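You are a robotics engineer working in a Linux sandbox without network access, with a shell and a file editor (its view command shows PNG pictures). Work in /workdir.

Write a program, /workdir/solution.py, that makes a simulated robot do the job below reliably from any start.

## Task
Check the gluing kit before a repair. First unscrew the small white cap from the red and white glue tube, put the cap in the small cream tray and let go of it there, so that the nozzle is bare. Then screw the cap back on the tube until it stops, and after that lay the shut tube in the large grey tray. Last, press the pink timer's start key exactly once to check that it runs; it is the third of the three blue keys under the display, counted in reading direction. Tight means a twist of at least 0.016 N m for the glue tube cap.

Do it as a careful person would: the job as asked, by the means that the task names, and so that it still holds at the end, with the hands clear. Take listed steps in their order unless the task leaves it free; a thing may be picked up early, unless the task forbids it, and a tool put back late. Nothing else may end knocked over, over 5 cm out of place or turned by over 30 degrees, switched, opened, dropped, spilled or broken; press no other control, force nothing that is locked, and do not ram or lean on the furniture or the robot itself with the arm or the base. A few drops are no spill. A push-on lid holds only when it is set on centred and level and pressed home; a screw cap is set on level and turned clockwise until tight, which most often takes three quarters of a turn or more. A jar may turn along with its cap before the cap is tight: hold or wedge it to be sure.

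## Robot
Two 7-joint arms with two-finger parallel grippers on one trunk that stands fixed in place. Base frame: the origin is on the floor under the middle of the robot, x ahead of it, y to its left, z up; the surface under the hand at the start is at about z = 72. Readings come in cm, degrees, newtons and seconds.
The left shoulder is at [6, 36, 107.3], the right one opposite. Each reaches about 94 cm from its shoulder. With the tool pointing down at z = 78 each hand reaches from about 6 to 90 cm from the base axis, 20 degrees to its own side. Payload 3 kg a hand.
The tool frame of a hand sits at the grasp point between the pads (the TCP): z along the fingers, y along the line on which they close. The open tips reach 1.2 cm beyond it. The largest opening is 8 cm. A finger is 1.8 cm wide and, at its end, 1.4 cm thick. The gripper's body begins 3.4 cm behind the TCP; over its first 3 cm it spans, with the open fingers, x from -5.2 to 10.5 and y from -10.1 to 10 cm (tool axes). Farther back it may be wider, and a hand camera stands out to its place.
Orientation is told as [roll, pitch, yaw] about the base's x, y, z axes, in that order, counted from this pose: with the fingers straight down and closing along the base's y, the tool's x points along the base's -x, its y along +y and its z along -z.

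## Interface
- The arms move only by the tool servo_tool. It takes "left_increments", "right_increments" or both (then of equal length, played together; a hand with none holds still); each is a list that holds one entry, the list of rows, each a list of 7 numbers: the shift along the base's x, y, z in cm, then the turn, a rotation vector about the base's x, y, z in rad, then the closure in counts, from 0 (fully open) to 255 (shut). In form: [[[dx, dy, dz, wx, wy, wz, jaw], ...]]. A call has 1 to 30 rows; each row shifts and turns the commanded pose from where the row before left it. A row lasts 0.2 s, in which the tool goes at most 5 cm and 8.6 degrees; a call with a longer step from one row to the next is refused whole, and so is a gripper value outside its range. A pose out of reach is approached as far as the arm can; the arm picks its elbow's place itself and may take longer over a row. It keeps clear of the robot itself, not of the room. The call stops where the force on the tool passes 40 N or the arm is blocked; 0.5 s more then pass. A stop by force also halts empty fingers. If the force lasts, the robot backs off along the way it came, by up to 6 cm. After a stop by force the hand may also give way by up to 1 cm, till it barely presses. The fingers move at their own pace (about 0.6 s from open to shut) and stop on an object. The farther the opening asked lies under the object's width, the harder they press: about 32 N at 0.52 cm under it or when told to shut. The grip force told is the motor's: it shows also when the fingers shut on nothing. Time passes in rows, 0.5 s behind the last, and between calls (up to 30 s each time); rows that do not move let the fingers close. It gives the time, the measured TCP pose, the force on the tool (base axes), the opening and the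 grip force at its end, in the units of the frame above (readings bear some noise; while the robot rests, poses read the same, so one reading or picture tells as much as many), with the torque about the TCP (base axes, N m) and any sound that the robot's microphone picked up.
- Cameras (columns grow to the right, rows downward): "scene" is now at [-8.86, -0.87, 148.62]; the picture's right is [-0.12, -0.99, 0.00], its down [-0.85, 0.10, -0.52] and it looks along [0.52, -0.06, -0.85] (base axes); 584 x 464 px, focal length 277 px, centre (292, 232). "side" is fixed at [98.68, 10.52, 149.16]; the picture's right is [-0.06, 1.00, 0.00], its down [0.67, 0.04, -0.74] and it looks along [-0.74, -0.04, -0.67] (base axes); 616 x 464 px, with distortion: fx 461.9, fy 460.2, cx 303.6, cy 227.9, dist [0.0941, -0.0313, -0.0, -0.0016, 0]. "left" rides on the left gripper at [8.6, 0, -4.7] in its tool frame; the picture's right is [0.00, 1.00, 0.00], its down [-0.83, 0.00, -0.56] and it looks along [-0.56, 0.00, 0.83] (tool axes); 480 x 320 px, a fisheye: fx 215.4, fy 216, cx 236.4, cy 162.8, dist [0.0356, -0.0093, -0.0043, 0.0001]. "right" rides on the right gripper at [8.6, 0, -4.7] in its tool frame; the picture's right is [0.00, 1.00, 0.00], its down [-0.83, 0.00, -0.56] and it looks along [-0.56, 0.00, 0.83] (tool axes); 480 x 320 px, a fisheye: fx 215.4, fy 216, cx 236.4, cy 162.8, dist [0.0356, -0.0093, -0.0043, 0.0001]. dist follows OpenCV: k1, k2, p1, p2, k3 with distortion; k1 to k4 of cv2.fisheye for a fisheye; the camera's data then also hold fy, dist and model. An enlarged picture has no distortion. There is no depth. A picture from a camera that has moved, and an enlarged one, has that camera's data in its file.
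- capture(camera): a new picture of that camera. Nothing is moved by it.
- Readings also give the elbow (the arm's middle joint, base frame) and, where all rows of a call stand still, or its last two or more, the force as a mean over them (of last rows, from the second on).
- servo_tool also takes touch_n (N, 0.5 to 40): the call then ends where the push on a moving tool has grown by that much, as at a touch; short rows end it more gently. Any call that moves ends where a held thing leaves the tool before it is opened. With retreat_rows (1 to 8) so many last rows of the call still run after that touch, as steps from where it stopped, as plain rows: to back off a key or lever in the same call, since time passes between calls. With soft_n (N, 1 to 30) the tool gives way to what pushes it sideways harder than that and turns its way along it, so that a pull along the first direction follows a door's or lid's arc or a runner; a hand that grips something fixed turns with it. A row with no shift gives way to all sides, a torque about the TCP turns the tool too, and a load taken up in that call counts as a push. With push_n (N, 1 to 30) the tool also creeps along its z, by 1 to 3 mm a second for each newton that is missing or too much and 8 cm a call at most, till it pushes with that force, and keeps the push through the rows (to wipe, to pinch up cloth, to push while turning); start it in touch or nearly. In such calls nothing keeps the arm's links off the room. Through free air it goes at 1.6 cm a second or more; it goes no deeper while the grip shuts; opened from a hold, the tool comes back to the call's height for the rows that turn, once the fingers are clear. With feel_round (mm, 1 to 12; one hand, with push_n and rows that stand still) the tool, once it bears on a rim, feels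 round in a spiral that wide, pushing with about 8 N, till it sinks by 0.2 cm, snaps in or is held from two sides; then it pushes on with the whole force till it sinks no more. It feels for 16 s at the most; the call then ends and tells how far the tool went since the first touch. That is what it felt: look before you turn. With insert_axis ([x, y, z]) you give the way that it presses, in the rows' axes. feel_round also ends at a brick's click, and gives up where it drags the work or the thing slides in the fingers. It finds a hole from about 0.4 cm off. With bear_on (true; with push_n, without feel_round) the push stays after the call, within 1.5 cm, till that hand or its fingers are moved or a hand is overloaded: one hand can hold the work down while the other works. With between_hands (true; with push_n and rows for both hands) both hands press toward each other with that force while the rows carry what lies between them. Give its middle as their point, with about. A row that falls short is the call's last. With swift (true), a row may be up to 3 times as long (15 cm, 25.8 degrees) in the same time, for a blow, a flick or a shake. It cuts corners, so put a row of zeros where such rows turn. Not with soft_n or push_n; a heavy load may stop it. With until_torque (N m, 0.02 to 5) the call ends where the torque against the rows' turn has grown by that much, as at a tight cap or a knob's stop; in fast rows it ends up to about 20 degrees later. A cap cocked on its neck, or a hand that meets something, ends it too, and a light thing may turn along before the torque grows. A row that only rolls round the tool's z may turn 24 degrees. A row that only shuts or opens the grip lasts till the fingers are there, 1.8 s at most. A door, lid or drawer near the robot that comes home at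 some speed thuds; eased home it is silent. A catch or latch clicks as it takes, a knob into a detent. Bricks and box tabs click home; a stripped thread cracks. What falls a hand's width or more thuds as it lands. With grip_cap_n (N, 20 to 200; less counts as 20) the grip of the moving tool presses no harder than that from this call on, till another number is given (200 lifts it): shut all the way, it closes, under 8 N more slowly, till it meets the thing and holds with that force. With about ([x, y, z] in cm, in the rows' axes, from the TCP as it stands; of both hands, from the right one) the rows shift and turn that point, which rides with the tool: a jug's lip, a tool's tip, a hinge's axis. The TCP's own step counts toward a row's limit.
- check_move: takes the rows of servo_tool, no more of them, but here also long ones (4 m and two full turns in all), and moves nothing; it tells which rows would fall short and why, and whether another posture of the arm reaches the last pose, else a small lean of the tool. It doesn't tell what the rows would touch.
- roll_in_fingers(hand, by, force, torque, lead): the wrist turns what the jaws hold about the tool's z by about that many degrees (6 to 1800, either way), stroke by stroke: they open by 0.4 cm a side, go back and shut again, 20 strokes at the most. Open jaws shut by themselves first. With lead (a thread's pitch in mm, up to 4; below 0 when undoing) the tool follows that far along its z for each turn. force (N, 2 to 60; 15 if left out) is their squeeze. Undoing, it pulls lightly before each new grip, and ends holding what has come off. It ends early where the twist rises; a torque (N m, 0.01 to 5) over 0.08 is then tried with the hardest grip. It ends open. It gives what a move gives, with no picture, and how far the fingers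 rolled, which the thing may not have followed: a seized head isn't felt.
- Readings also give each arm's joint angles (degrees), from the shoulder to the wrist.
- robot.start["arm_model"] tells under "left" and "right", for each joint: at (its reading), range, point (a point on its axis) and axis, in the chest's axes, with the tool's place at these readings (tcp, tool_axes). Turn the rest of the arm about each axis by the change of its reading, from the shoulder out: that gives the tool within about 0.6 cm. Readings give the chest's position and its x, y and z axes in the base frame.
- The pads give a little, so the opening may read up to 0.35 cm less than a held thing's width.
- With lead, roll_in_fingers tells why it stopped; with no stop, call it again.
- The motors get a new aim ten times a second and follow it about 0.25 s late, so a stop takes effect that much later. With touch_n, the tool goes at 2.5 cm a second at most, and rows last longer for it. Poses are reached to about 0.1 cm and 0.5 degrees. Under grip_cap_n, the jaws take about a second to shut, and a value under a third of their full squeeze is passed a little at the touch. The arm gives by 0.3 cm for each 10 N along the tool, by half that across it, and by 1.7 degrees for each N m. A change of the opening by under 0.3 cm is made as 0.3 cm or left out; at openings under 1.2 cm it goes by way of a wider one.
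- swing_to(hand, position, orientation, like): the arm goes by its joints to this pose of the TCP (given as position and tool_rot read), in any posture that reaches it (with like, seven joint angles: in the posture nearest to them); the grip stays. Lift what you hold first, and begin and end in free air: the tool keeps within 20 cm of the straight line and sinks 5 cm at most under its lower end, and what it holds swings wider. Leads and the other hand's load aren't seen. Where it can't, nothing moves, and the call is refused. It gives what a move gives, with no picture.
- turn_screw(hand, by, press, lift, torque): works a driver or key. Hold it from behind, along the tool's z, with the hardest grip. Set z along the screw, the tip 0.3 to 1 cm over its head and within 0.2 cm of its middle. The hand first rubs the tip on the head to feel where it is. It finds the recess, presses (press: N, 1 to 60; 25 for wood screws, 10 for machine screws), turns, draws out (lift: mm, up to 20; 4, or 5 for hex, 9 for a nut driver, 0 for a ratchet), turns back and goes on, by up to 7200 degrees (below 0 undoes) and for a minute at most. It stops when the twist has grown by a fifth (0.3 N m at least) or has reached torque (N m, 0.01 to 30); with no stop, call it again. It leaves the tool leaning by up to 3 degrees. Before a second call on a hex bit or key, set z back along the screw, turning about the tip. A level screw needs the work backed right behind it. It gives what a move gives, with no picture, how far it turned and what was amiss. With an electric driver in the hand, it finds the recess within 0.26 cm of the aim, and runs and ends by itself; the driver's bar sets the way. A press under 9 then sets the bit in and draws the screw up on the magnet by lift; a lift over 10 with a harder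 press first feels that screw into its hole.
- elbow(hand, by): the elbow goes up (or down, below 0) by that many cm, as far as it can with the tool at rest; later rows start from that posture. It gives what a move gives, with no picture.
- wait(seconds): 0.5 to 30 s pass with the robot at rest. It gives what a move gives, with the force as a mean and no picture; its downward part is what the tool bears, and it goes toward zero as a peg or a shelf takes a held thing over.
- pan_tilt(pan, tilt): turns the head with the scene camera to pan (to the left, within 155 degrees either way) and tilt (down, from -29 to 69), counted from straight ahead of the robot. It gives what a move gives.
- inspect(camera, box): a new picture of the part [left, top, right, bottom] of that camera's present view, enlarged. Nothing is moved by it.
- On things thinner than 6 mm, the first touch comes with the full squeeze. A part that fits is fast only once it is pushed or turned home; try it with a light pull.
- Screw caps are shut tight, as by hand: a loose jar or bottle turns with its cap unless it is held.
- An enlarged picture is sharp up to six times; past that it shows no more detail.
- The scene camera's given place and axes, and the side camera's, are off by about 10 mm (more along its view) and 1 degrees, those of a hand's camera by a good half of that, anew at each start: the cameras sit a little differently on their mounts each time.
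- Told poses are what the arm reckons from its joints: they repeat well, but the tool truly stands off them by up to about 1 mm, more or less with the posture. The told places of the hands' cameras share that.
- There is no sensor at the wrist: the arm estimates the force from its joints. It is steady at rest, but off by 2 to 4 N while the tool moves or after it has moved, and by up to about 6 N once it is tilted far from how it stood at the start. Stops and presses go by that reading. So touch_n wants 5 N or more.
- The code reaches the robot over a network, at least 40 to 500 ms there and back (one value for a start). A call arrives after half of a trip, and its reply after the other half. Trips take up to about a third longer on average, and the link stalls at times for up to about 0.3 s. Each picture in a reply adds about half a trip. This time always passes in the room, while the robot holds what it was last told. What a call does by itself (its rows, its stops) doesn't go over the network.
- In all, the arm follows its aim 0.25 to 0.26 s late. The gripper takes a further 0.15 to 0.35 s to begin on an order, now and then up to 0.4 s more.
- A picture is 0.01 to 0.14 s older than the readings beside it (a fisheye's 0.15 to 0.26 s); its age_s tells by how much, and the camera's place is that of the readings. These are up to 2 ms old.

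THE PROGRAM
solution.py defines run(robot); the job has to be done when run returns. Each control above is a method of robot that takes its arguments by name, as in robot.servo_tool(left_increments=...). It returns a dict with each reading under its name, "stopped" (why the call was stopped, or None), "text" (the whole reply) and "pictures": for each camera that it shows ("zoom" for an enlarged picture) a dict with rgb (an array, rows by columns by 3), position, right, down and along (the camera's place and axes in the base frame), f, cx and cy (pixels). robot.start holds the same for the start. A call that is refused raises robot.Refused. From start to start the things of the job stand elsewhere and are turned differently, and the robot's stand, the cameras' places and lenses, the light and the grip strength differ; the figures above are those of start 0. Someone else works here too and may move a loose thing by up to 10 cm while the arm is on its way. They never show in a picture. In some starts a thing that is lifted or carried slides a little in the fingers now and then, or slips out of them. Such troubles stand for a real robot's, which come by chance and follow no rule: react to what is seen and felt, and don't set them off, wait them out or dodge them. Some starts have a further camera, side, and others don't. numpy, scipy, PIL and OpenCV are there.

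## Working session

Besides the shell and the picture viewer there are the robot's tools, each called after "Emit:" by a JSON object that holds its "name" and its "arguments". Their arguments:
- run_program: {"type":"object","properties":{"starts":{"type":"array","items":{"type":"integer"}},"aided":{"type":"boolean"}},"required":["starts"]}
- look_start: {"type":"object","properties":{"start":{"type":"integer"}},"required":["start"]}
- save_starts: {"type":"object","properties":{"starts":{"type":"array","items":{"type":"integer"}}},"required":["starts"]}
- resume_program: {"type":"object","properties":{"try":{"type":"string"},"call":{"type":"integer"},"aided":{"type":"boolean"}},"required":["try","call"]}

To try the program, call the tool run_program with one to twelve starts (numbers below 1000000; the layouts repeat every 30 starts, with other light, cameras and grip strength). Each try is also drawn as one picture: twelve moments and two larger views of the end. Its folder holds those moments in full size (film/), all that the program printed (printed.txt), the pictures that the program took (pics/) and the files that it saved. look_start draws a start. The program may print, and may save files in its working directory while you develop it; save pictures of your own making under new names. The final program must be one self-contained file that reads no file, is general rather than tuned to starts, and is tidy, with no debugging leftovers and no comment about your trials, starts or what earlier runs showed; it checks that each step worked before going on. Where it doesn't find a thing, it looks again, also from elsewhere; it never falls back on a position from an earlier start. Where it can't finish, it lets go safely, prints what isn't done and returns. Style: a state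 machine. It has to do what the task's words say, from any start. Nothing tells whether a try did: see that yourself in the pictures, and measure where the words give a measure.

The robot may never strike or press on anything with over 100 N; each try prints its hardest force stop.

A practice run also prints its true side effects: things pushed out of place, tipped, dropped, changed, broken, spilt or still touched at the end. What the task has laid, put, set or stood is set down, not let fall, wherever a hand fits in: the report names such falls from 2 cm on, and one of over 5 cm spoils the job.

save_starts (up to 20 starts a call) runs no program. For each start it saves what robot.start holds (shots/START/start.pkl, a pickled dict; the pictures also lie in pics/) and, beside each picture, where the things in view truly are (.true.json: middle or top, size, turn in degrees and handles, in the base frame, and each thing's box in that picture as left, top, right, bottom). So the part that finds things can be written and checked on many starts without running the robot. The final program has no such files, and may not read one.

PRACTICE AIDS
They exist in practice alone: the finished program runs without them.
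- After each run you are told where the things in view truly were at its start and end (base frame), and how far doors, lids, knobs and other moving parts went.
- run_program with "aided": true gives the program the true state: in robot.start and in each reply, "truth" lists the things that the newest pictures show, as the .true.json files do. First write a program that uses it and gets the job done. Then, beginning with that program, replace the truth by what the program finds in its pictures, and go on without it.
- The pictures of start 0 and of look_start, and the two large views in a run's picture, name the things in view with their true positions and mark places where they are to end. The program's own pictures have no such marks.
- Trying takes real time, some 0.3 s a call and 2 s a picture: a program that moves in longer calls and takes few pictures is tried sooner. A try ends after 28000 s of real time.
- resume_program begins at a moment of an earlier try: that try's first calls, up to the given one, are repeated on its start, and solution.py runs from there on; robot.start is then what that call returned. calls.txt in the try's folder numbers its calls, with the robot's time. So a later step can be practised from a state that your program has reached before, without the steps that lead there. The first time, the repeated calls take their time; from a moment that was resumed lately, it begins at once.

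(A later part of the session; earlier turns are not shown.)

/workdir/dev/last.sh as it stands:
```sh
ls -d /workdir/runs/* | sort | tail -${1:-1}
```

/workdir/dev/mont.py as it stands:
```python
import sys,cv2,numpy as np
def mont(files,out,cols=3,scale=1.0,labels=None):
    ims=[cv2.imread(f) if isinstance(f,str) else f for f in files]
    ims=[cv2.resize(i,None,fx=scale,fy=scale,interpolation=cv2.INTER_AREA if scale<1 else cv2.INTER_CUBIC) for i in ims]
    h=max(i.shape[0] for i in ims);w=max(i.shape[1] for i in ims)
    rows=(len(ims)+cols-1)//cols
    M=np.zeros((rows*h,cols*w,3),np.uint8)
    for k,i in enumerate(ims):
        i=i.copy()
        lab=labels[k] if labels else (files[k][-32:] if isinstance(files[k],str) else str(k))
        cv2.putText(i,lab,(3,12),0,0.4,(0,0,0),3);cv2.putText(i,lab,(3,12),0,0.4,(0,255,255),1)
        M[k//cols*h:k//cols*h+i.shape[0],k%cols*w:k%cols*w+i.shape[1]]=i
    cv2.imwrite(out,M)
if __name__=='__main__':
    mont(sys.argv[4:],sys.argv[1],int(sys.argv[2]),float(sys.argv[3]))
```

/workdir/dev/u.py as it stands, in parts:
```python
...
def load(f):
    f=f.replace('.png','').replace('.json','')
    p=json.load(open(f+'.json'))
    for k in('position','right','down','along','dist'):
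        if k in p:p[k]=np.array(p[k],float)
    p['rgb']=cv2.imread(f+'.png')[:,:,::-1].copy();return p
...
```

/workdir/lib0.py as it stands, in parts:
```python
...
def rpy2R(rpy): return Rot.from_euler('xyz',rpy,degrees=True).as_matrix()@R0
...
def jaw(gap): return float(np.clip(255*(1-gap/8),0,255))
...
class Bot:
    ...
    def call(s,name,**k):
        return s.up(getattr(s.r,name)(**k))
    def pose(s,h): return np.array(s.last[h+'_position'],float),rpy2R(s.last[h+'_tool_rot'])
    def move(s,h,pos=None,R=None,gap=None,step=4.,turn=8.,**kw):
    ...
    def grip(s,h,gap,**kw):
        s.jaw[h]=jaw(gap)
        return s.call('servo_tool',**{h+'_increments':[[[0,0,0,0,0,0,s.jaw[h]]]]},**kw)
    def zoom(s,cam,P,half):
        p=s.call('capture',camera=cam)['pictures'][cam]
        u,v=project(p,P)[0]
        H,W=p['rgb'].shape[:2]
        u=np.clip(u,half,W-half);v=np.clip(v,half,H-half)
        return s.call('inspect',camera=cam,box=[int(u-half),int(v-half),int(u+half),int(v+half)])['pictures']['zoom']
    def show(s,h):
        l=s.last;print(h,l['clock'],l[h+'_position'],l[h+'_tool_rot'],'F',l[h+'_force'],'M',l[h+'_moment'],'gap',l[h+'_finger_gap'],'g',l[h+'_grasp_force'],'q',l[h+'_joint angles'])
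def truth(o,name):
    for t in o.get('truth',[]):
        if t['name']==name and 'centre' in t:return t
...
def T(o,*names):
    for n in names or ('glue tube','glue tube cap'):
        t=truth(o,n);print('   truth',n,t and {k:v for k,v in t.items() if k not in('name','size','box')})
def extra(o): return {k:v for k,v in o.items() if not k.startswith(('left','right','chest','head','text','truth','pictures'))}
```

Emit:
{"name": "resume_program", "arguments": {"try": "007_start1", "call": 47, "aided": true}}

```text
start 1: the program ran to its end; ended at 151 s after 26 calls; force stops 0; side effects: glue tube is still touched; glue tube/cap is still touched; picture: runs/008_start1/film.png
truly, at the start (base frame, cm): glue tube middle [48.0, 9.9, 72.8], turned -90.0 degrees; glue tube cap middle [41.8, 9.8, 73.3], turned -90.0 degrees; screw tray top [66.0, 6.6, 72.2], turned 51.0 degrees; scrap tray top [52.0, -34.2, 72.2], turned 89.0 degrees; timer start key middle [60.4, 30.0, 74.3], slid to -0.0 (shut 0.0, open 0.2); timer second key middle [60.4, 32.0, 74.3], slid to -0.0 (shut 0.0, open 0.2); timer minute key middle [60.4, 34.0, 74.3], slid to -0.0 (shut 0.0, open 0.2); pink kitchen timer middle [63.0, 32.0, 74.3], turned -90.0 degrees; blue notebook cover middle [80.5, -26.4, 72.5], turned to -0.0 degrees (shut 0.0, open 180.0); blue notebook middle [80.6, -26.5, 72.2], turned -72.0 degrees; test lamp cord middle [78.2, 36.9, 74.7]; scrap tray middle [52.0, -34.2, 74.5], turned 89.0 degrees; blue mains tester middle [71.5, -42.6, 72.7], turned -87.0 degrees; test lamp plug middle [83.4, 28.0, 76.5], turned -86.0 degrees; screw tray middle [66.0, 6.6, 72.9], turned 51.0 degrees; soldering iron plug middle [83.8, 23.0, 76.5], turned -86.0 degrees
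truly, at the end (base frame, cm): glue tube middle [51.7, 5.6, 86.9], turned -176.0 degrees; glue tube cap middle [51.9, 5.5, 99.5], turned 0.0 degrees; screw tray top [66.0, 6.6, 72.2], turned 51.0 degrees; scrap tray top [52.0, -34.2, 72.2], turned 89.0 degrees; timer start key middle [60.4, 30.0, 74.3], slid to -0.0 (shut 0.0, open 0.2); screw tray middle [66.0, 6.6, 72.9], turned 51.0 degrees; timer second key middle [60.4, 32.0, 74.3], slid to -0.0 (shut 0.0, open 0.2); pink kitchen timer middle [63.0, 32.0, 74.3], turned -90.0 degrees; timer minute key middle [60.4, 34.0, 74.3], slid to -0.0 (shut 0.0, open 0.2); power strip switch middle [84.6, 11.8, 75.4], turned to -0.0 degrees (shut 0.0, open 24.0); power strip middle [84.1, 19.2, 73.6], turned -86.0 degrees; soldering iron plug middle [83.8, 23.0, 76.5], turned -86.0 degrees; test lamp plug middle [83.4, 28.0, 76.5], turned -86.0 degrees; red-ringed circuit board middle [88.5, -5.1, 72.7], turned -84.0 degrees; scrap tray middle [52.0, -34.2, 74.5], turned 89.0 degrees; test lamp cord middle [78.2, 36.9, 74.7]
truly, parts that move: timer start key slides from 0 (shut) to 2 (open) mm: -0 at the start, -0 to -0 on the way, -0 at the end; timer second key slides from 0 (shut) to 2 (open) mm: -0 at the start, -0 to -0 on the way, -0 at the end; timer minute key slides from 0 (shut) to 2 (open) mm: -0 at the start, -0 to -0 on the way, -0 at the end; blue notebook cover turns from 0 (shut) to 180 (open) degrees: -0 at the start, -0 to -0 on the way, -0 at the end; power strip switch turns from 0 (shut) to 24 (open) degrees: -0 at the start, -0 to -0 on the way, -0 at the end
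73.3, 76.6]}
STOP stopped in row 17 (left hand): the force on the tool changed by as much as was asked; the commanded pose now lies on the row's line, as far along as the tool got
left 129.9 [66.0, 6.68, 73.63] [-0.1, 0.0, 0.1] F [2.1, 0.6, 1.6] M [-0.11, 0.07, -0.01] gap 1.15 g 21.4 q [19.0, 50.3, 7.5, 95.5, -10.0, 34.8, 32.2]
{'stopped': "stopped in row 17 (left hand): the force on the tool changed by as much as was asked; the commanded pose now lies on the row's line, as far along as the tool got", 'clock': 129.9, 'stopped in row 17 (left hand)': "the force on the tool changed by as much as was asked; the commanded pose now lies on the row's line, as far along as the tool got"}
   truth glue tube {'centre': [51.8, -12.4, 87.0], 'yaw': -176.0, 'tilt': 0, 'foot_top_z': [79.8, 94.1]}
   truth glue tube cap {'centre': [66.0, 6.6, 73.9], 'yaw': 60.0, 'tilt': 1, 'foot_top_z': [72.3, 75.5]}
left 132.2 [66.0, 6.68, 73.63] [-0.1, 0.0, 0.1] F [2.2, 0.8, 1.5] M [-0.11, 0.09, -0.02] gap 2.55 g 0.1 q [19.0, 50.3, 7.5, 95.5, -10.0, 34.8, 32.2]
   truth glue tube {'centre': [51.8, -12.4, 87.0], 'yaw': -176.0, 'tilt': 0, 'foot_top_z': [79.8, 94.1]}
   truth glue tube cap {'centre': [66.0, 6.6, 73.9], 'yaw': 60.0, 'tilt': 0, 'foot_top_z': [72.3, 75.5]}
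   truth glue tube {'centre': [51.8, -12.4, 87.0], 'yaw': -176.0, 'tilt': 0, 'foot_top_z': [79.8, 94.1]}
   truth glue tube cap {'centre': [66.0, 6.6, 73.9], 'yaw': 60.0, 'tilt': 0, 'foot_top_z': [72.3, 75.5]}
left 139.7 [66.03, 6.67, 74.01] [-0.1, 0.0, 0.1] F [1.2, 1.3, 2.8] M [-0.22, 0.02, -0.01] gap 2.55 g 0.1 q [19.2, 49.8, 7.4, 95.7, -9.7, 35.1, 32.0]
left 142.0 [66.03, 6.69, 73.99] [-0.1, 0.0, 0.1] F [1.2, 1.4, 2.5] M [-0.2, 0.02, -0.02] gap 1.15 g 21.6 q [19.1, 49.8, 7.3, 95.7, -9.7, 35.1, 31.9]
   truth glue tube {'centre': [51.8, -12.4, 87.0], 'yaw': -176.0, 'tilt': 0, 'foot_top_z': [79.8, 94.1]}
   truth glue tube cap {'centre': [66.0, 6.6, 73.9], 'yaw': 60.0, 'tilt': 0, 'foot_top_z': [72.3, 75.5]}
right 149.1 [51.83, 5.22, 89.29] [-9.8, -90.0, 109.7] F [0.0, -2.2, 0.4] M [-0.29, -0.39, -0.07] gap 2.33 g 19.0 q [-41.9, 87.5, 73.2, 122.2, 30.6, 24.3, -130.2]
left 149.1 [51.94, 5.55, 99.6] [0.0, 0.2, -59.6] F [1.1, -0.3, 0.9] M [-0.05, -0.02, 0.02] gap 1.15 g 21.7 q [13.1, 6.0, 20.7, 123.2, -2.8, 51.5, -24.2]
   truth glue tube {'centre': [51.7, 5.6, 86.9], 'yaw': -176.0, 'tilt': 0, 'foot_top_z': [79.8, 94.0]}
   truth glue tube cap {'centre': [51.9, 5.5, 99.5], 'yaw': 0.0, 'tilt': 0, 'foot_top_z': [97.9, 101.1]}
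```

```bash
cd /workdir; tail -1 runs/008_start1/calls.txt; cat > solution.py <<'E'
import sys,os
sys.path.insert(0,'/workdir')
from lib0 import *
def run(robot):
    b=Bot(robot);b.jaw['right']=255;b.jaw['left']=255
    c,RB=b.pose('left');H,RA=b.pose('right')
    c=np.array([51.75,5.65,93.1])
    b.move('left',c+[0,0,3],rpy2R([0,0,-60]));b.show('left')
    b.move('left',c+[0,0,1.2],step=.3);b.show('left');b.zoom('left',c,70);T(b.last)
    for k in range(6):
        o=b.move('left',c+[0,0,1.0-0.2*k]);o=b.call('wait',seconds=0.5);print(o['left_position'],o['left_mean force'],o['right_position'],o['right_mean force'])
        if o['left_mean force'][2]>6:break
    b.zoom('left',c,70);T(b.last)
    for k in range(3):
        o=b.call('roll_in_fingers',hand='left',by=900,force=15,lead=2,torque=0.03);print(extra(o));b.show('left');b.show('right')
        b.zoom('left',c,70);T(b.last)
        if o['stopped']:break
E
```

```text
73 150.7 s inspect
```

Emit:
{"name": "resume_program", "arguments": {"try": "008_start1", "call": 73, "aided": true}}

```text
start 1: the program ran to its end; ended at 258 s after 24 calls; force stops 0; side effects: glue tube is still touched; picture: runs/009_start1/film.png
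truly, at the start (base frame, cm): glue tube middle [48.0, 9.9, 72.8], turned -90.0 degrees; glue tube cap middle [41.8, 9.8, 73.3], turned -90.0 degrees; screw tray top [66.0, 6.6, 72.2], turned 51.0 degrees; scrap tray top [52.0, -34.2, 72.2], turned 89.0 degrees; timer start key middle [60.4, 30.0, 74.3], slid to -0.0 (shut 0.0, open 0.2); timer second key middle [60.4, 32.0, 74.3], slid to -0.0 (shut 0.0, open 0.2); timer minute key middle [60.4, 34.0, 74.3], slid to -0.0 (shut 0.0, open 0.2); pink kitchen timer middle [63.0, 32.0, 74.3], turned -90.0 degrees; blue notebook cover middle [80.5, -26.4, 72.5], turned to -0.0 degrees (shut 0.0, open 180.0); blue notebook middle [80.6, -26.5, 72.2], turned -72.0 degrees; test lamp cord middle [78.2, 36.9, 74.7]; scrap tray middle [52.0, -34.2, 74.5], turned 89.0 degrees; blue mains tester middle [71.5, -42.6, 72.7], turned -87.0 degrees; test lamp plug middle [83.4, 28.0, 76.5], turned -86.0 degrees; screw tray middle [66.0, 6.6, 72.9], turned 51.0 degrees; soldering iron plug middle [83.8, 23.0, 76.5], turned -86.0 degrees
truly, at the end (base frame, cm): glue tube middle [51.7, 5.6, 86.9], turned -176.0 degrees; glue tube cap middle [51.7, 5.5, 93.1], turned -173.0 degrees; screw tray top [66.0, 6.6, 72.2], turned 51.0 degrees; scrap tray top [52.0, -34.2, 72.2], turned 89.0 degrees; timer start key middle [60.4, 30.0, 74.3], slid to -0.0 (shut 0.0, open 0.2); screw tray middle [66.0, 6.6, 72.9], turned 51.0 degrees; timer second key middle [60.4, 32.0, 74.3], slid to -0.0 (shut 0.0, open 0.2); pink kitchen timer middle [63.0, 32.0, 74.3], turned -90.0 degrees; timer minute key middle [60.4, 34.0, 74.3], slid to -0.0 (shut 0.0, open 0.2); power strip switch middle [84.6, 11.8, 75.4], turned to -0.0 degrees (shut 0.0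, open 24.0); power strip middle [84.1, 19.2, 73.6], turned -86.0 degrees; soldering iron plug middle [83.8, 23.0, 76.5], turned -86.0 degrees; test lamp plug middle [83.4, 28.0, 76.5], turned -86.0 degrees; red-ringed circuit board middle [88.5, -5.1, 72.7], turned -84.0 degrees; scrap tray middle [52.0, -34.2, 74.5], turned 89.0 degrees; test lamp cord middle [78.2, 36.9, 74.7]
truly, parts that move: timer start key slides from 0 (shut) to 2 (open) mm: -0 at the start, -0 to -0 on the way, -0 at the end; timer second key slides from 0 (shut) to 2 (open) mm: -0 at the start, -0 to -0 on the way, -0 at the end; timer minute key slides from 0 (shut) to 2 (open) mm: -0 at the start, -0 to -0 on the way, -0 at the end; blue notebook cover turns from 0 (shut) to 180 (open) degrees: -0 at the start, -0 to -0 on the way, -0 at the end; power strip switch turns from 0 (shut) to 24 (open) degrees: -0 at the start, -0 to -0 on the way, -0 at the end
left 151.8 [51.69, 5.66, 96.16] [0.1, -0.4, -60.2] F [0.9, -0.5, 0.5] M [0.06, -0.07, 0.04] gap 1.15 g 20.7 q [13.3, 8.5, 20.5, 125.9, -4.0, 45.8, -23.8]
left 153.9 [51.83, 5.65, 94.25] [0.1, -0.3, -60.2] F [1.2, -0.1, 2.1] M [-0.05, 0.07, -0.01] gap 1.15 g 21.1 q [13.5, 10.6, 20.2, 126.4, -5.2, 43.4, -23.1]
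   truth glue tube {'centre': [51.7, 5.6, 86.9], 'yaw': -176.0, 'tilt': 0, 'foot_top_z': [79.8, 94.0]}
   truth glue tube cap {'centre': [51.8, 5.6, 94.2], 'yaw': 0.0, 'tilt': 0, 'foot_top_z': [92.6, 95.8]}
[51.74, 5.67, 94.16] [1.06, -0.66, 0.95] [51.81, 5.22, 89.32] [-0.2, -0.39, 1.79]
[51.75, 5.67, 93.87] [1.91, -0.04, 0.74] [51.81, 5.22, 89.32] [-0.2, -0.38, 1.8]
[51.78, 5.67, 93.74] [2.53, -0.76, 1.42] [51.81, 5.22, 89.32] [-0.19, -0.37, 1.82]
[51.74, 5.67, 93.48] [1.93, 0.29, 0.8] [51.82, 5.22, 89.32] [0.76, -1.18, 2.27]
[51.78, 5.59, 93.42] [1.65, 2.97, 5.02] [51.83, 5.14, 89.25] [1.54, -2.23, -1.29]
[51.76, 5.61, 93.34] [2.02, 2.46, 8.7] [51.82, 5.15, 89.19] [1.48, -2.77, -4.5]
   truth glue tube {'centre': [51.7, 5.5, 86.8], 'yaw': -176.0, 'tilt': 0, 'foot_top_z': [79.7, 93.9]}
   truth glue tube cap {'centre': [51.7, 5.5, 93.3], 'yaw': 0.0, 'tilt': 0, 'foot_top_z': [91.7, 94.9]}
{'stopped': None, 'clock': 230.7, 'fingers rolled': 437.0, 'strokes': 10}
left 230.7 [51.71, 5.63, 93.03] [-0.1, 0.3, 162.4] F [1.3, 0.1, 1.6] M [-0.06, 0.09, -0.15] gap 1.92 g 0.1 q [-9.2, 15.3, 43.3, 126.5, -15.6, 43.0, -153.0]
right 230.7 [51.84, 5.22, 89.32] [24.7, -90.0, 75.1] F [1.0, -0.8, 2.4] M [-0.55, -0.39, 0.23] gap 2.33 g 19.2 q [-41.9, 87.6, 73.2, 122.2, 30.5, 24.3, -130.1]
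   truth glue tube {'centre': [51.7, 5.6, 86.9], 'yaw': -176.0, 'tilt': 1, 'foot_top_z': [79.8, 94.1]}
   truth glue tube cap {'centre': [51.7, 5.5, 93.1], 'yaw': -78.0, 'tilt': 1, 'foot_top_z': [91.5, 94.7]}
{'stopped': 'the twist at the wrist rose to the torque asked for', 'clock': 257.3, 'fingers rolled': 89.0, 'strokes': 3}
left 257.3 [51.72, 5.66, 92.97] [0.5, 0.0, -112.5] F [0.7, -0.4, 1.4] M [-0.03, -0.19, -0.05] gap 1.92 g 0.1 q [2.8, 12.9, 31.0, 126.9, -10.1, 41.9, -71.9]
right 257.3 [51.84, 5.22, 89.32] [23.5, -90.0, 76.3] F [1.1, -1.6, 0.8] M [-0.45, -0.41, 0.17] gap 2.33 g 18.9 q [-41.9, 87.6, 73.2, 122.2, 30.5, 24.3, -130.1]
   truth glue tube {'centre': [51.7, 5.6, 86.9], 'yaw': -176.0, 'tilt': 1, 'foot_top_z': [79.8, 94.1]}
   truth glue tube cap {'centre': [51.7, 5.5, 93.1], 'yaw': -173.0, 'tilt': 1, 'foot_top_z': [91.5, 94.7]}
```

```bash
cd /workdir; tail -1 runs/009_start1/calls.txt; cat > solution.py <<'E'
import sys,os
sys.path.insert(0,'/workdir')
from lib0 import *
def run(robot):
    b=Bot(robot);b.jaw['right']=255;b.jaw['left']=255
    b.grip('left',0,grip_cap_n=20)
    def step(a):
        o=b.call('servo_tool',left_increments=[[[0,0,0,0,0,-np.radians(a),255]]])
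        s=o['stopped'];e=extra(o)
        o=b.call('wait',seconds=0.5)
        m=o['left_moment'];o=b.call('capture',camera='left')
        print(a,'yaw',o['left_tool_rot'][2],'M',m,'MR',o['right_moment'],'gap',o['left_finger_gap'],'cap',truth(o,'glue tube cap')['yaw'],truth(o,'glue tube cap')['centre'][2],'tube',truth(o,'glue tube')['yaw'],{k:v for k,v in e.items() if v and k!='clock'})
    for a in [-5,-5,-10,-10]:step(a)
    for a in [5,5,5,5]+[3]*14+[6]*8:step(a)
E
```

```text
97 258.0 s inspect
```

Emit:
{"name": "resume_program", "arguments": {"try": "009_start1", "call": 97, "aided": true}}

```text
start 1: the program crashed; ended at 263 s after 4 calls; force stops 0; side effects: glue tube is still touched; glue tube/cap is still touched; picture: runs/010_start1/film.png
truly, at the start (base frame, cm): glue tube middle [48.0, 9.9, 72.8], turned -90.0 degrees; glue tube cap middle [41.8, 9.8, 73.3], turned -90.0 degrees; screw tray top [66.0, 6.6, 72.2], turned 51.0 degrees; scrap tray top [52.0, -34.2, 72.2], turned 89.0 degrees; timer start key middle [60.4, 30.0, 74.3], slid to -0.0 (shut 0.0, open 0.2); timer second key middle [60.4, 32.0, 74.3], slid to -0.0 (shut 0.0, open 0.2); timer minute key middle [60.4, 34.0, 74.3], slid to -0.0 (shut 0.0, open 0.2); pink kitchen timer middle [63.0, 32.0, 74.3], turned -90.0 degrees; blue notebook cover middle [80.5, -26.4, 72.5], turned to -0.0 degrees (shut 0.0, open 180.0); blue notebook middle [80.6, -26.5, 72.2], turned -72.0 degrees; test lamp cord middle [78.2, 36.9, 74.7]; scrap tray middle [52.0, -34.2, 74.5], turned 89.0 degrees; blue mains tester middle [71.5, -42.6, 72.7], turned -87.0 degrees; test lamp plug middle [83.4, 28.0, 76.5], turned -86.0 degrees; screw tray middle [66.0, 6.6, 72.9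], turned 51.0 degrees; soldering iron plug middle [83.8, 23.0, 76.5], turned -86.0 degrees
truly, at the end (base frame, cm): glue tube middle [51.7, 5.6, 86.9], turned -176.0 degrees; glue tube cap middle [51.7, 5.5, 93.1], turned -169.0 degrees; screw tray top [66.0, 6.6, 72.2], turned 51.0 degrees; scrap tray top [52.0, -34.2, 72.2], turned 89.0 degrees; timer start key middle [60.4, 30.0, 74.3], slid to -0.0 (shut 0.0, open 0.2); screw tray middle [66.0, 6.6, 72.9], turned 51.0 degrees; timer second key middle [60.4, 32.0, 74.3], slid to -0.0 (shut 0.0, open 0.2); pink kitchen timer middle [63.0, 32.0, 74.3], turned -90.0 degrees; timer minute key middle [60.4, 34.0, 74.3], slid to -0.0 (shut 0.0, open 0.2); power strip switch middle [84.6, 11.8, 75.4], turned to -0.0 degrees (shut 0.0, open 24.0); power strip middle [84.1, 19.2, 73.6], turned -86.0 degrees; soldering iron plug middle [83.8, 23.0, 76.5], turned -86.0 degrees; test lamp plug middle [83.4, 28.0, 76.5], turned -86.0 degrees; red-ringed circuit board middle [88.5, -5.1, 72.7], turned -84.0 degrees; scrap tray middle [52.0, -34.2, 74.5], turned 89.0 degrees; test lamp cord middle [78.2, 36.9, 74.7]
truly, parts that move: timer start key slides from 0 (shut) to 2 (open) mm: -0 at the start, -0 to -0 on the way, -0 at the end; timer second key slides from 0 (shut) to 2 (open) mm: -0 at the start, -0 to -0 on the way, -0 at the end; timer minute key slides from 0 (shut) to 2 (open) mm: -0 at the start, -0 to -0 on the way, -0 at the end; blue notebook cover turns from 0 (shut) to 180 (open) degrees: -0 at the start, -0 to -0 on the way, -0 at the end; power strip switch turns from 0 (shut) to 24 (open) degrees: -0 at the start, -0 to -0 on the way, -0 at the end
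Traceback (most recent call last):
  File "solution.py", line 13, in run
    for a in [-5,-5,-10,-10]:step(a)
                             ~~~~^^^
  File "solution.py", line 12, in step
    print(a,'yaw',o['left_tool_rot'][2],'M',m,'MR',o['right_moment'],'gap',o['left_finger_gap'],'cap',truth(o,'glue tube cap')['yaw'],truth(o,'glue tube cap')['centre'][2],'tube',truth(o,'glue tube')['yaw'],{k:v for k,v in e.items() if v and k!='clock'})
                  ~^^^^^^^^^^^^^^^^^
KeyError: 'left_tool_rot'
```

```bash
cd /workdir; cat $(sh dev/last.sh)/printed.txt
```

```text
Traceback (most recent call last):
  File "solution.py", line 13, in run
    for a in [-5,-5,-10,-10]:step(a)
                             ~~~~^^^
  File "solution.py", line 12, in step
    print(a,'yaw',o['left_tool_rot'][2],'M',m,'MR',o['right_moment'],'gap',o['left_finger_gap'],'cap',truth(o,'glue tube cap')['yaw'],truth(o,'glue tube cap')['centre'][2],'tube',truth(o,'glue tube')['yaw'],{k:v for k,v in e.items() if v and k!='clock'})
                  ~^^^^^^^^^^^^^^^^^
KeyError: 'left_tool_rot'
```

```bash
cd /workdir; sed -i "s/o\['left_tool_rot'\]/b.last['left_tool_rot']/; s/o\['right_moment'\]/b.last['right_moment']/; s/o\['left_finger_gap'\]/b.last['left_finger_gap']/" solution.py
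```

```text
(no output)
```

Emit:
{"name": "resume_program", "arguments": {"try": "009_start1", "call": 97, "aided": true}}

```text
start 1: the program ran to its end; ended at 342 s after 91 calls; force stops 0; side effects: glue tube is still touched; glue tube/cap is still touched; picture: runs/011_start1/film.png
truly, at the start (base frame, cm): glue tube middle [48.0, 9.9, 72.8], turned -90.0 degrees; glue tube cap middle [41.8, 9.8, 73.3], turned -90.0 degrees; screw tray top [66.0, 6.6, 72.2], turned 51.0 degrees; scrap tray top [52.0, -34.2, 72.2], turned 89.0 degrees; timer start key middle [60.4, 30.0, 74.3], slid to -0.0 (shut 0.0, open 0.2); timer second key middle [60.4, 32.0, 74.3], slid to -0.0 (shut 0.0, open 0.2); timer minute key middle [60.4, 34.0, 74.3], slid to -0.0 (shut 0.0, open 0.2); pink kitchen timer middle [63.0, 32.0, 74.3], turned -90.0 degrees; blue notebook cover middle [80.5, -26.4, 72.5], turned to -0.0 degrees (shut 0.0, open 180.0); blue notebook middle [80.6, -26.5, 72.2], turned -72.0 degrees; test lamp cord middle [78.2, 36.9, 74.7]; scrap tray middle [52.0, -34.2, 74.5], turned 89.0 degrees; blue mains tester middle [71.5, -42.6, 72.7], turned -87.0 degrees; test lamp plug middle [83.4, 28.0, 76.5], turned -86.0 degrees; screw tray middle [66.0, 6.6, 72.9], turned 51.0 degrees; soldering iron plug middle [83.8, 23.0, 76.5], turned -86.0 degrees
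truly, at the end (base frame, cm): glue tube middle [51.7, 5.6, 86.9], turned -176.0 degrees; glue tube cap middle [51.7, 5.6, 93.1], turned 178.0 degrees; screw tray top [66.0, 6.6, 72.2], turned 51.0 degrees; scrap tray top [52.0, -34.2, 72.2], turned 89.0 degrees; timer start key middle [60.4, 30.0, 74.3], slid to -0.0 (shut 0.0, open 0.2); screw tray middle [66.0, 6.6, 72.9], turned 51.0 degrees; timer second key middle [60.4, 32.0, 74.3], slid to -0.0 (shut 0.0, open 0.2); pink kitchen timer middle [63.0, 32.0, 74.3], turned -90.0 degrees; timer minute key middle [60.4, 34.0, 74.3], slid to -0.0 (shut 0.0, open 0.2); power strip switch middle [84.6, 11.8, 75.4], turned to -0.0 degrees (shut 0.0, open 24.0); power strip middle [84.1, 19.2, 73.6], turned -86.0 degrees; soldering iron plug middle [83.8, 23.0, 76.5], turned -86.0 degrees; test lamp plug middle [83.4, 28.0, 76.5], turned -86.0 degrees; red-ringed circuit board middle [88.5, -5.1, 72.7], turned -84.0 degrees; scrap tray middle [52.0, -34.2, 74.5], turned 89.0 degrees; test lamp cord middle [78.2, 36.9, 74.7]
truly, parts that move: timer start key slides from 0 (shut) to 2 (open) mm: -0 at the start, -0 to -0 on the way, -0 at the end; timer second key slides from 0 (shut) to 2 (open) mm: -0 at the start, -0 to -0 on the way, -0 at the end; timer minute key slides from 0 (shut) to 2 (open) mm: -0 at the start, -0 to -0 on the way, -0 at the end; blue notebook cover turns from 0 (shut) to 180 (open) degrees: -0 at the start, -0 to -0 on the way, -0 at the end; power strip switch turns from 0 (shut) to 24 (open) degrees: -0 at the start, -0 to -0 on the way, -0 at the end
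19] gap 1.15 cap -148.0 93.1 tube -176.0 {}
5 yaw -92.7 M [-0.06, -0.04, -0.05] MR [-0.45, -0.41, 0.17] gap 1.15 cap -153.0 93.1 tube -176.0 {}
5 yaw -97.6 M [-0.08, 0.11, 0.03] MR [-0.46, -0.41, 0.17] gap 1.15 cap -158.0 93.1 tube -176.0 {}
5 yaw -102.7 M [0.08, 0.11, -0.05] MR [-0.46, -0.43, 0.16] gap 1.15 cap -163.0 93.1 tube -176.0 {}
3 yaw -105.8 M [0.02, -0.01, -0.11] MR [-0.45, -0.43, 0.16] gap 1.15 cap -167.0 93.1 tube -176.0 {}
3 yaw -108.6 M [0.09, -0.12, 0.07] MR [-0.45, -0.44, 0.15] gap 1.15 cap -169.0 93.1 tube -176.0 {}
3 yaw -111.6 M [0.02, 0.07, 0.06] MR [-0.41, -0.43, 0.12] gap 1.15 cap -172.0 93.1 tube -176.0 {}
3 yaw -114.4 M [0.08, -0.01, -0.03] MR [-0.41, -0.42, 0.11] gap 1.15 cap -175.0 93.1 tube -176.0 {}
3 yaw -117.5 M [-0.04, 0.13, -0.03] MR [-0.41, -0.42, 0.12] gap 1.15 cap -178.0 93.1 tube -176.0 {}
3 yaw -120.4 M [-0.08, 0.06, 0.02] MR [-0.4, -0.42, 0.09] gap 1.15 cap 179.0 93.1 tube -176.0 {}
3 yaw -123.2 M [0.04, 0.03, 0.14] MR [-0.43, -0.38, -0.1] gap 1.15 cap 178.0 93.1 tube -176.0 {}
3 yaw -126.2 M [0.02, 0.04, 0.2] MR [-0.42, -0.36, -0.15] gap 1.15 cap 177.0 93.1 tube -176.0 {}
3 yaw -129.2 M [-0.06, 0.17, 0.23] MR [-0.42, -0.38, -0.14] gap 1.18 cap 178.0 93.1 tube -176.0 {}
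3 yaw -132.2 M [0.01, 0.06, 0.24] MR [-0.44, -0.36, -0.13] gap 1.18 cap 178.0 93.1 tube -176.0 {}
3 yaw -135.3 M [-0.06, 0.03, 0.13] MR [-0.38, -0.41, -0.05] gap 1.22 cap 178.0 93.1 tube -176.0 {}
3 yaw -138.2 M [-0.03, 0.3, 0.12] MR [-0.39, -0.39, -0.03] gap 1.26 cap 178.0 93.1 tube -176.0 {}
3 yaw -141.5 M [-0.14, 0.12, 0.12] MR [-0.38, -0.39, -0.02] gap 1.26 cap 178.0 93.1 tube -176.0 {}
3 yaw -144.3 M [0.14, 0.33, 0.15] MR [-0.38, -0.39, -0.01] gap 1.26 cap 178.0 93.1 tube -176.0 {}
6 yaw -150.3 M [-0.15, 0.12, 0.18] MR [-0.37, -0.38, 0.03] gap 1.29 cap 178.0 93.1 tube -176.0 {}
6 yaw -156.3 M [0.12, 0.13, -0.03] MR [-0.39, -0.37, 0.05] gap 1.29 cap 179.0 93.1 tube -176.0 {}
6 yaw -162.5 M [-0.01, -0.01, 0.0] MR [-0.39, -0.36, 0.09] gap 1.26 cap 179.0 93.1 tube -176.0 {}
6 yaw -168.7 M [0.22, -0.06, -0.04] MR [-0.37, -0.3, 0.19] gap 1.22 cap 179.0 93.1 tube -176.0 {}
6 yaw -174.7 M [-0.06, 0.15, 0.0] MR [-0.31, -0.26, 0.28] gap 1.18 cap 179.0 93.1 tube -176.0 {}
6 yaw 179.6 M [-0.14, 0.1, -0.02] MR [-0.32, -0.25, 0.2] gap 1.15 cap 179.0 93.1 tube -176.0 {}
6 yaw 173.7 M [-0.19, -0.03, 0.11] MR [-0.46, -0.31, 0.02] gap 1.15 cap 177.0 93.1 tube -176.0 {}
6 yaw 167.5 M [0.09, -0.04, 0.17] MR [-0.46, -0.31, 0.04] gap 1.22 cap 178.0 93.1 tube -176.0 {}
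```

```bash
cd /workdir; head -18 $(sh dev/last.sh)/printed.txt
```

```text
-5 yaw -107.7 M [-0.07, 0.02, 0.04] MR [-0.46, -0.42, 0.2] gap 1.15 cap -169.0 93.1 tube -176.0 {}
-5 yaw -102.7 M [0.03, -0.03, -0.1] MR [-0.45, -0.41, 0.18] gap 1.15 cap -164.0 93.1 tube -176.0 {}
-10 yaw -92.7 M [-0.11, 0.15, -0.05] MR [-0.46, -0.39, 0.18] gap 1.15 cap -154.0 93.1 tube -176.0 {}
-10 yaw -82.8 M [0.07, 0.13, -0.09] MR [-0.46, -0.38, 0.17] gap 1.15 cap -144.0 93.1 tube -176.0 {}
5 yaw -87.4 M [0.0, -0.05, 0.0] MR [-0.46, -0.39, 0.19] gap 1.15 cap -148.0 93.1 tube -176.0 {}
5 yaw -92.7 M [-0.06, -0.04, -0.05] MR [-0.45, -0.41, 0.17] gap 1.15 cap -153.0 93.1 tube -176.0 {}
5 yaw -97.6 M [-0.08, 0.11, 0.03] MR [-0.46, -0.41, 0.17] gap 1.15 cap -158.0 93.1 tube -176.0 {}
5 yaw -102.7 M [0.08, 0.11, -0.05] MR [-0.46, -0.43, 0.16] gap 1.15 cap -163.0 93.1 tube -176.0 {}
3 yaw -105.8 M [0.02, -0.01, -0.11] MR [-0.45, -0.43, 0.16] gap 1.15 cap -167.0 93.1 tube -176.0 {}
3 yaw -108.6 M [0.09, -0.12, 0.07] MR [-0.45, -0.44, 0.15] gap 1.15 cap -169.0 93.1 tube -176.0 {}
3 yaw -111.6 M [0.02, 0.07, 0.06] MR [-0.41, -0.43, 0.12] gap 1.15 cap -172.0 93.1 tube -176.0 {}
3 yaw -114.4 M [0.08, -0.01, -0.03] MR [-0.41, -0.42, 0.11] gap 1.15 cap -175.0 93.1 tube -176.0 {}
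3 yaw -117.5 M [-0.04, 0.13, -0.03] MR [-0.41, -0.42, 0.12] gap 1.15 cap -178.0 93.1 tube -176.0 {}
3 yaw -120.4 M [-0.08, 0.06, 0.02] MR [-0.4, -0.42, 0.09] gap 1.15 cap 179.0 93.1 tube -176.0 {}
3 yaw -123.2 M [0.04, 0.03, 0.14] MR [-0.43, -0.38, -0.1] gap 1.15 cap 178.0 93.1 tube -176.0 {}
3 yaw -126.2 M [0.02, 0.04, 0.2] MR [-0.42, -0.36, -0.15] gap 1.15 cap 177.0 93.1 tube -176.0 {}
3 yaw -129.2 M [-0.06, 0.17, 0.23] MR [-0.42, -0.38, -0.14] gap 1.18 cap 178.0 93.1 tube -176.0 {}
3 yaw -132.2 M [0.01, 0.06, 0.24] MR [-0.44, -0.36, -0.13] gap 1.18 cap 178.0 93.1 tube -176.0 {}
```

```bash
cd /workdir; for r in runs/*; do echo $r $(stat -c %y $r/solution.py | cut -c12-19) $(stat -c %y $r/film.png | cut -c12-19) $(tail -1 $r/calls.txt); done; python3 - <<'E'
import pickle,numpy as np,sys
sys.path.insert(0,'.');from lib0 import *
for i in range(0,30,3):
    s=pickle.load(open(f'shots/{i}/start.pkl','rb'));out=[]
    for h in('left','right'):
        p=s['pictures'][h];R=rpy2R(s[h+'_tool_rot']);t=np.array(s[h+'_position'])
        out+=[np.round((p['position']-t)@R,2),np.round(p['along']@R,3),p['f'],p['cx'],p['cy'],p['rgb'].shape]
    print(i,*out[:6],p.get('model'),p['dist'],'|',s['pictures']['scene']['f'],s['pictures']['scene']['rgb'].shape,s['pictures']['scene'].get('model'))
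E
python3 dev/mont.py v/m1.png 4 1 shots/{2,3,4,6,9,10,11,14}/pics/000_left.png
```

```text
runs/003_start1 09:43:15 00:00:00 22 20.6 s inspect
runs/004_start1 09:46:40 00:00:00 21 26.3 s inspect
runs/005_start1 09:51:23 00:00:00 22 29.6 s inspect
runs/006_start1 09:55:59 00:00:00 31 101.9 s inspect
runs/007_start1 10:06:50 00:00:00 47 119.3 s inspect
runs/008_start1 10:17:48 00:00:00 73 150.7 s inspect
runs/009_start1 10:23:54 00:00:00 97 258.0 s inspect
runs/010_start1 10:33:32 00:00:00 101 262.7 s capture
runs/011_start1 10:41:13 00:00:00 188 341.6 s capture
0 [ 8.5  -0.01 -4.69] [-0.563  0.002  0.827] 215.4 236.4 162.8 (320, 480, 3) fisheye [ 0.0356 -0.0093 -0.0043  0.0001] | 276.7 (464, 584, 3) None
3 [ 8.54 -0.08 -4.68] [-0.563 -0.002  0.826] 215.4 236.4 162.8 (320, 480, 3) fisheye [ 0.0356 -0.0093 -0.0043  0.0001] | 258.4 (464, 584, 3) None
6 [ 8.54  0.05 -4.69] [-0.563 -0.001  0.826] 215.4 236.4 162.8 (320, 480, 3) fisheye [ 0.0356 -0.0093 -0.0043  0.0001] | 283.5 (464, 584, 3) None
9 [ 8.67  0.05 -4.72] [-0.561  0.001  0.828] 215.4 236.4 162.8 (320, 480, 3) fisheye [ 0.0356 -0.0093 -0.0043  0.0001] | 224.5 (464, 584, 3) None
12 [ 8.56  0.08 -4.68] [-0.563 -0.001  0.827] 215.4 236.4 162.8 (320, 480, 3) fisheye [ 0.0356 -0.0093 -0.0043  0.0001] | 230.4 (464, 584, 3) None
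15 [ 8.56 -0.07 -4.64] [-0.562  0.001  0.827] 215.4 236.4 162.8 (320, 480, 3) fisheye [ 0.0356 -0.0093 -0.0043  0.0001] | 301.2 (464, 584, 3) None
18 [ 8.55  0.06 -4.65] [-0.564  0.001  0.826] 215.4 236.4 162.8 (320, 480, 3) fisheye [ 0.0356 -0.0093 -0.0043  0.0001] | 231.9 (464, 584, 3) None
21 [ 8.67  0.01 -4.67] [-0.564 -0.     0.826] 215.4 236.4 162.8 (320, 480, 3) fisheye [ 0.0356 -0.0093 -0.0043  0.0001] | 283.9 (464, 584, 3) None
24 [ 8.54  0.01 -4.67] [-0.561 -0.     0.828] 215.4 236.4 162.8 (320, 480, 3) fisheye [ 0.0356 -0.0093 -0.0043  0.0001] | 264.8 (464, 584, 3) None
27 [ 8.57  0.08 -4.67] [-0.564 -0.     0.826] 215.4 236.4 162.8 (320, 480, 3) fisheye [ 0.0356 -0.0093 -0.0043  0.0001] | 291.7 (464, 584, 3) None
```

View /workdir/v/m1.png

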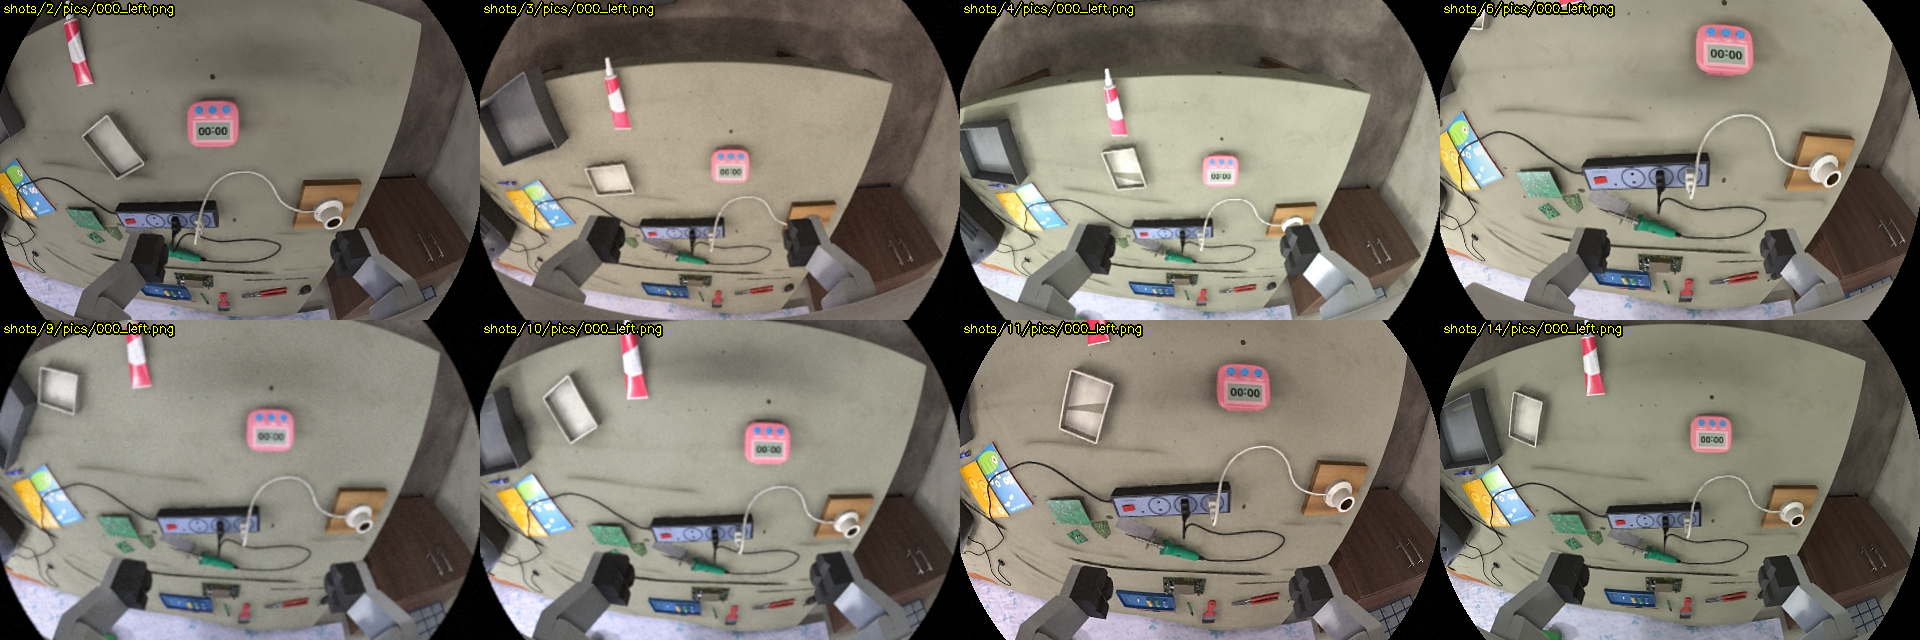

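```bash
cd /workdir; python3 - <<'E'
import sys,json,glob
sys.path.insert(0,'dev');from u import *
poses={'017':([51.76,5.4,96.66],[0,.1,-59.9]),'020':([51.8,5.53,92.61],[0,.2,-59.9]),'024':([51.83,5.53,92.66],[0,.1,-60.1]),'030':([51.77,5.6,92.81],[0,.1,-60.3]),'034':([51.78,5.62,92.92],[.1,.1,-60.4]),'038':([51.81,5.68,93.09],[.1,-.2,-60.7]),'044':([51.82,5.68,93.63],[-.1,.1,59.4]),'047':([51.78,5.71,95.08],[0,.1,59.4]),'050':([51.89,5.59,97.69],[-.1,.1,59.4])}
for k,(t,r) in poses.items():
    f=glob.glob(f'runs/00[67]_start1/pics/{k}_left.png')
    if not f: print(k,'none');continue
    p=load(f[0]);R=rpy2R(r);print(k,np.round((p['position']-t)@R,2),np.round(p['along']@R,4),np.round(p['right']@R,4))
E
cat runs/006_start1/calls.txt | tr '\n' ';'
```

```text
017 [ 8.64 -0.04 -4.73] [-0.5617 -0.002   0.8274] [-0.0014  1.      0.0015]
020 [ 8.6  -0.07 -4.68] [-0.5629 -0.0022  0.8265] [-0.0015  1.      0.0016]
024 [ 8.6  -0.09 -4.67] [-0.5614 -0.001   0.8275] [5.000e-04 9.999e-01 1.400e-03]
030 [ 8.59 -0.08 -4.67] [-0.5622 -0.0018  0.827 ] [-9.0e-04  1.0e+00  1.5e-03]
034 [ 8.63 -0.06 -4.69] [-0.5623 -0.0026  0.827 ] [-0.0021  1.      0.0017]
038 [ 8.63 -0.1  -4.69] [-0.5627 -0.0016  0.8267] [-0.001   1.      0.0012]
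044 [ 8.63  0.07 -4.66] [-5.611e-01  4.000e-04  8.277e-01] [-0.0018  1.     -0.0016]
047 [ 8.63  0.04 -4.73] [-5.612e-01 -8.000e-04  8.277e-01] [-1.5000e-03  1.0001e+00 -2.0000e-04]
050 [ 8.61  0.08 -4.67] [-5.613e-01  7.000e-04  8.276e-01] [-0.0013  1.     -0.0017]
1 1.1 s servo_tool;2 4.2 s servo_tool;3 7.4 s servo_tool;4 9.0 s servo_tool;5 11.2 s servo_tool;6 12.5 s servo_tool;7 15.1 s servo_tool;8 18.3 s servo_tool;9 18.6 s capture;10 19.0 s inspect;11 22.2 s servo_tool;12 24.2 s servo_tool;13 24.4 s capture;14 24.8 s inspect;15 26.8 s servo_tool;16 27.0 s capture;17 27.4 s inspect;18 29.4 s servo_tool;19 29.6 s capture;20 30.0 s inspect;21 30.5 s capture;22 30.9 s inspect;23 53.3 s roll_in_fingers;24 53.5 s capture;25 54.0 s inspect;26 77.0 s roll_in_fingers;27 77.3 s capture;28 77.7 s inspect;29 101.2 s roll_in_fingers;30 101.5 s capture;31 101.9 s inspect;
```

```bash
cd /workdir; cat > solution.py <<'E'
import sys,os,time
sys.path.insert(0,'/workdir')
from lib0 import *
def run(robot):
    b=Bot(robot);b.jaw['right']=255;b.jaw['left']=255
    c=np.array([51.75,5.65,93.1])
    b.move('left',c+[0,0,1.5],rpy2R([0,0,-60]));b.move('left',c+[0,0,1.2],rpy2R([0,0,-60]))
    cur=c+[0,0,1.2]
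    def rel(d,n=1,**k):
        return b.call('servo_tool',left_increments=[[[*(np.array(d)/n).tolist(),0,0,0,255]]*n+[[0,0,0,0,0,0,255]]*2],**k)
    for off in [(0,0),(.08,0),(0,.08),(-.08,0),(0,-.08),(.15,0),(0,.15),(-.15,0),(0,-.15),(.22,0),(0,.22)]:
        t=time.time()
        o=rel(c+[*off,1.2]-cur);cur=c+[*off,1.2];F0=np.array(o['right_mean force']);out=[]
        for k in range(5):
            o=rel([0,0,-.2]);cur=cur-[0,0,.2];F=np.array(o['right_mean force'])-F0
            out.append(f"{o['left_position'][2]-c[2]:.2f}:{np.round(F,1).tolist()}")
            if F[2]<-4:break
        print(off,np.round(np.array(o['left_position'][:2])-c[:2],2),' '.join(out[1:]),round(time.time()-t))
        rel([0,0,c[2]+1.2-cur[2]]);cur[2]=c[2]+1.2
    b.zoom('left',c,70);T(b.last)
E
```

```text
(no output)
```

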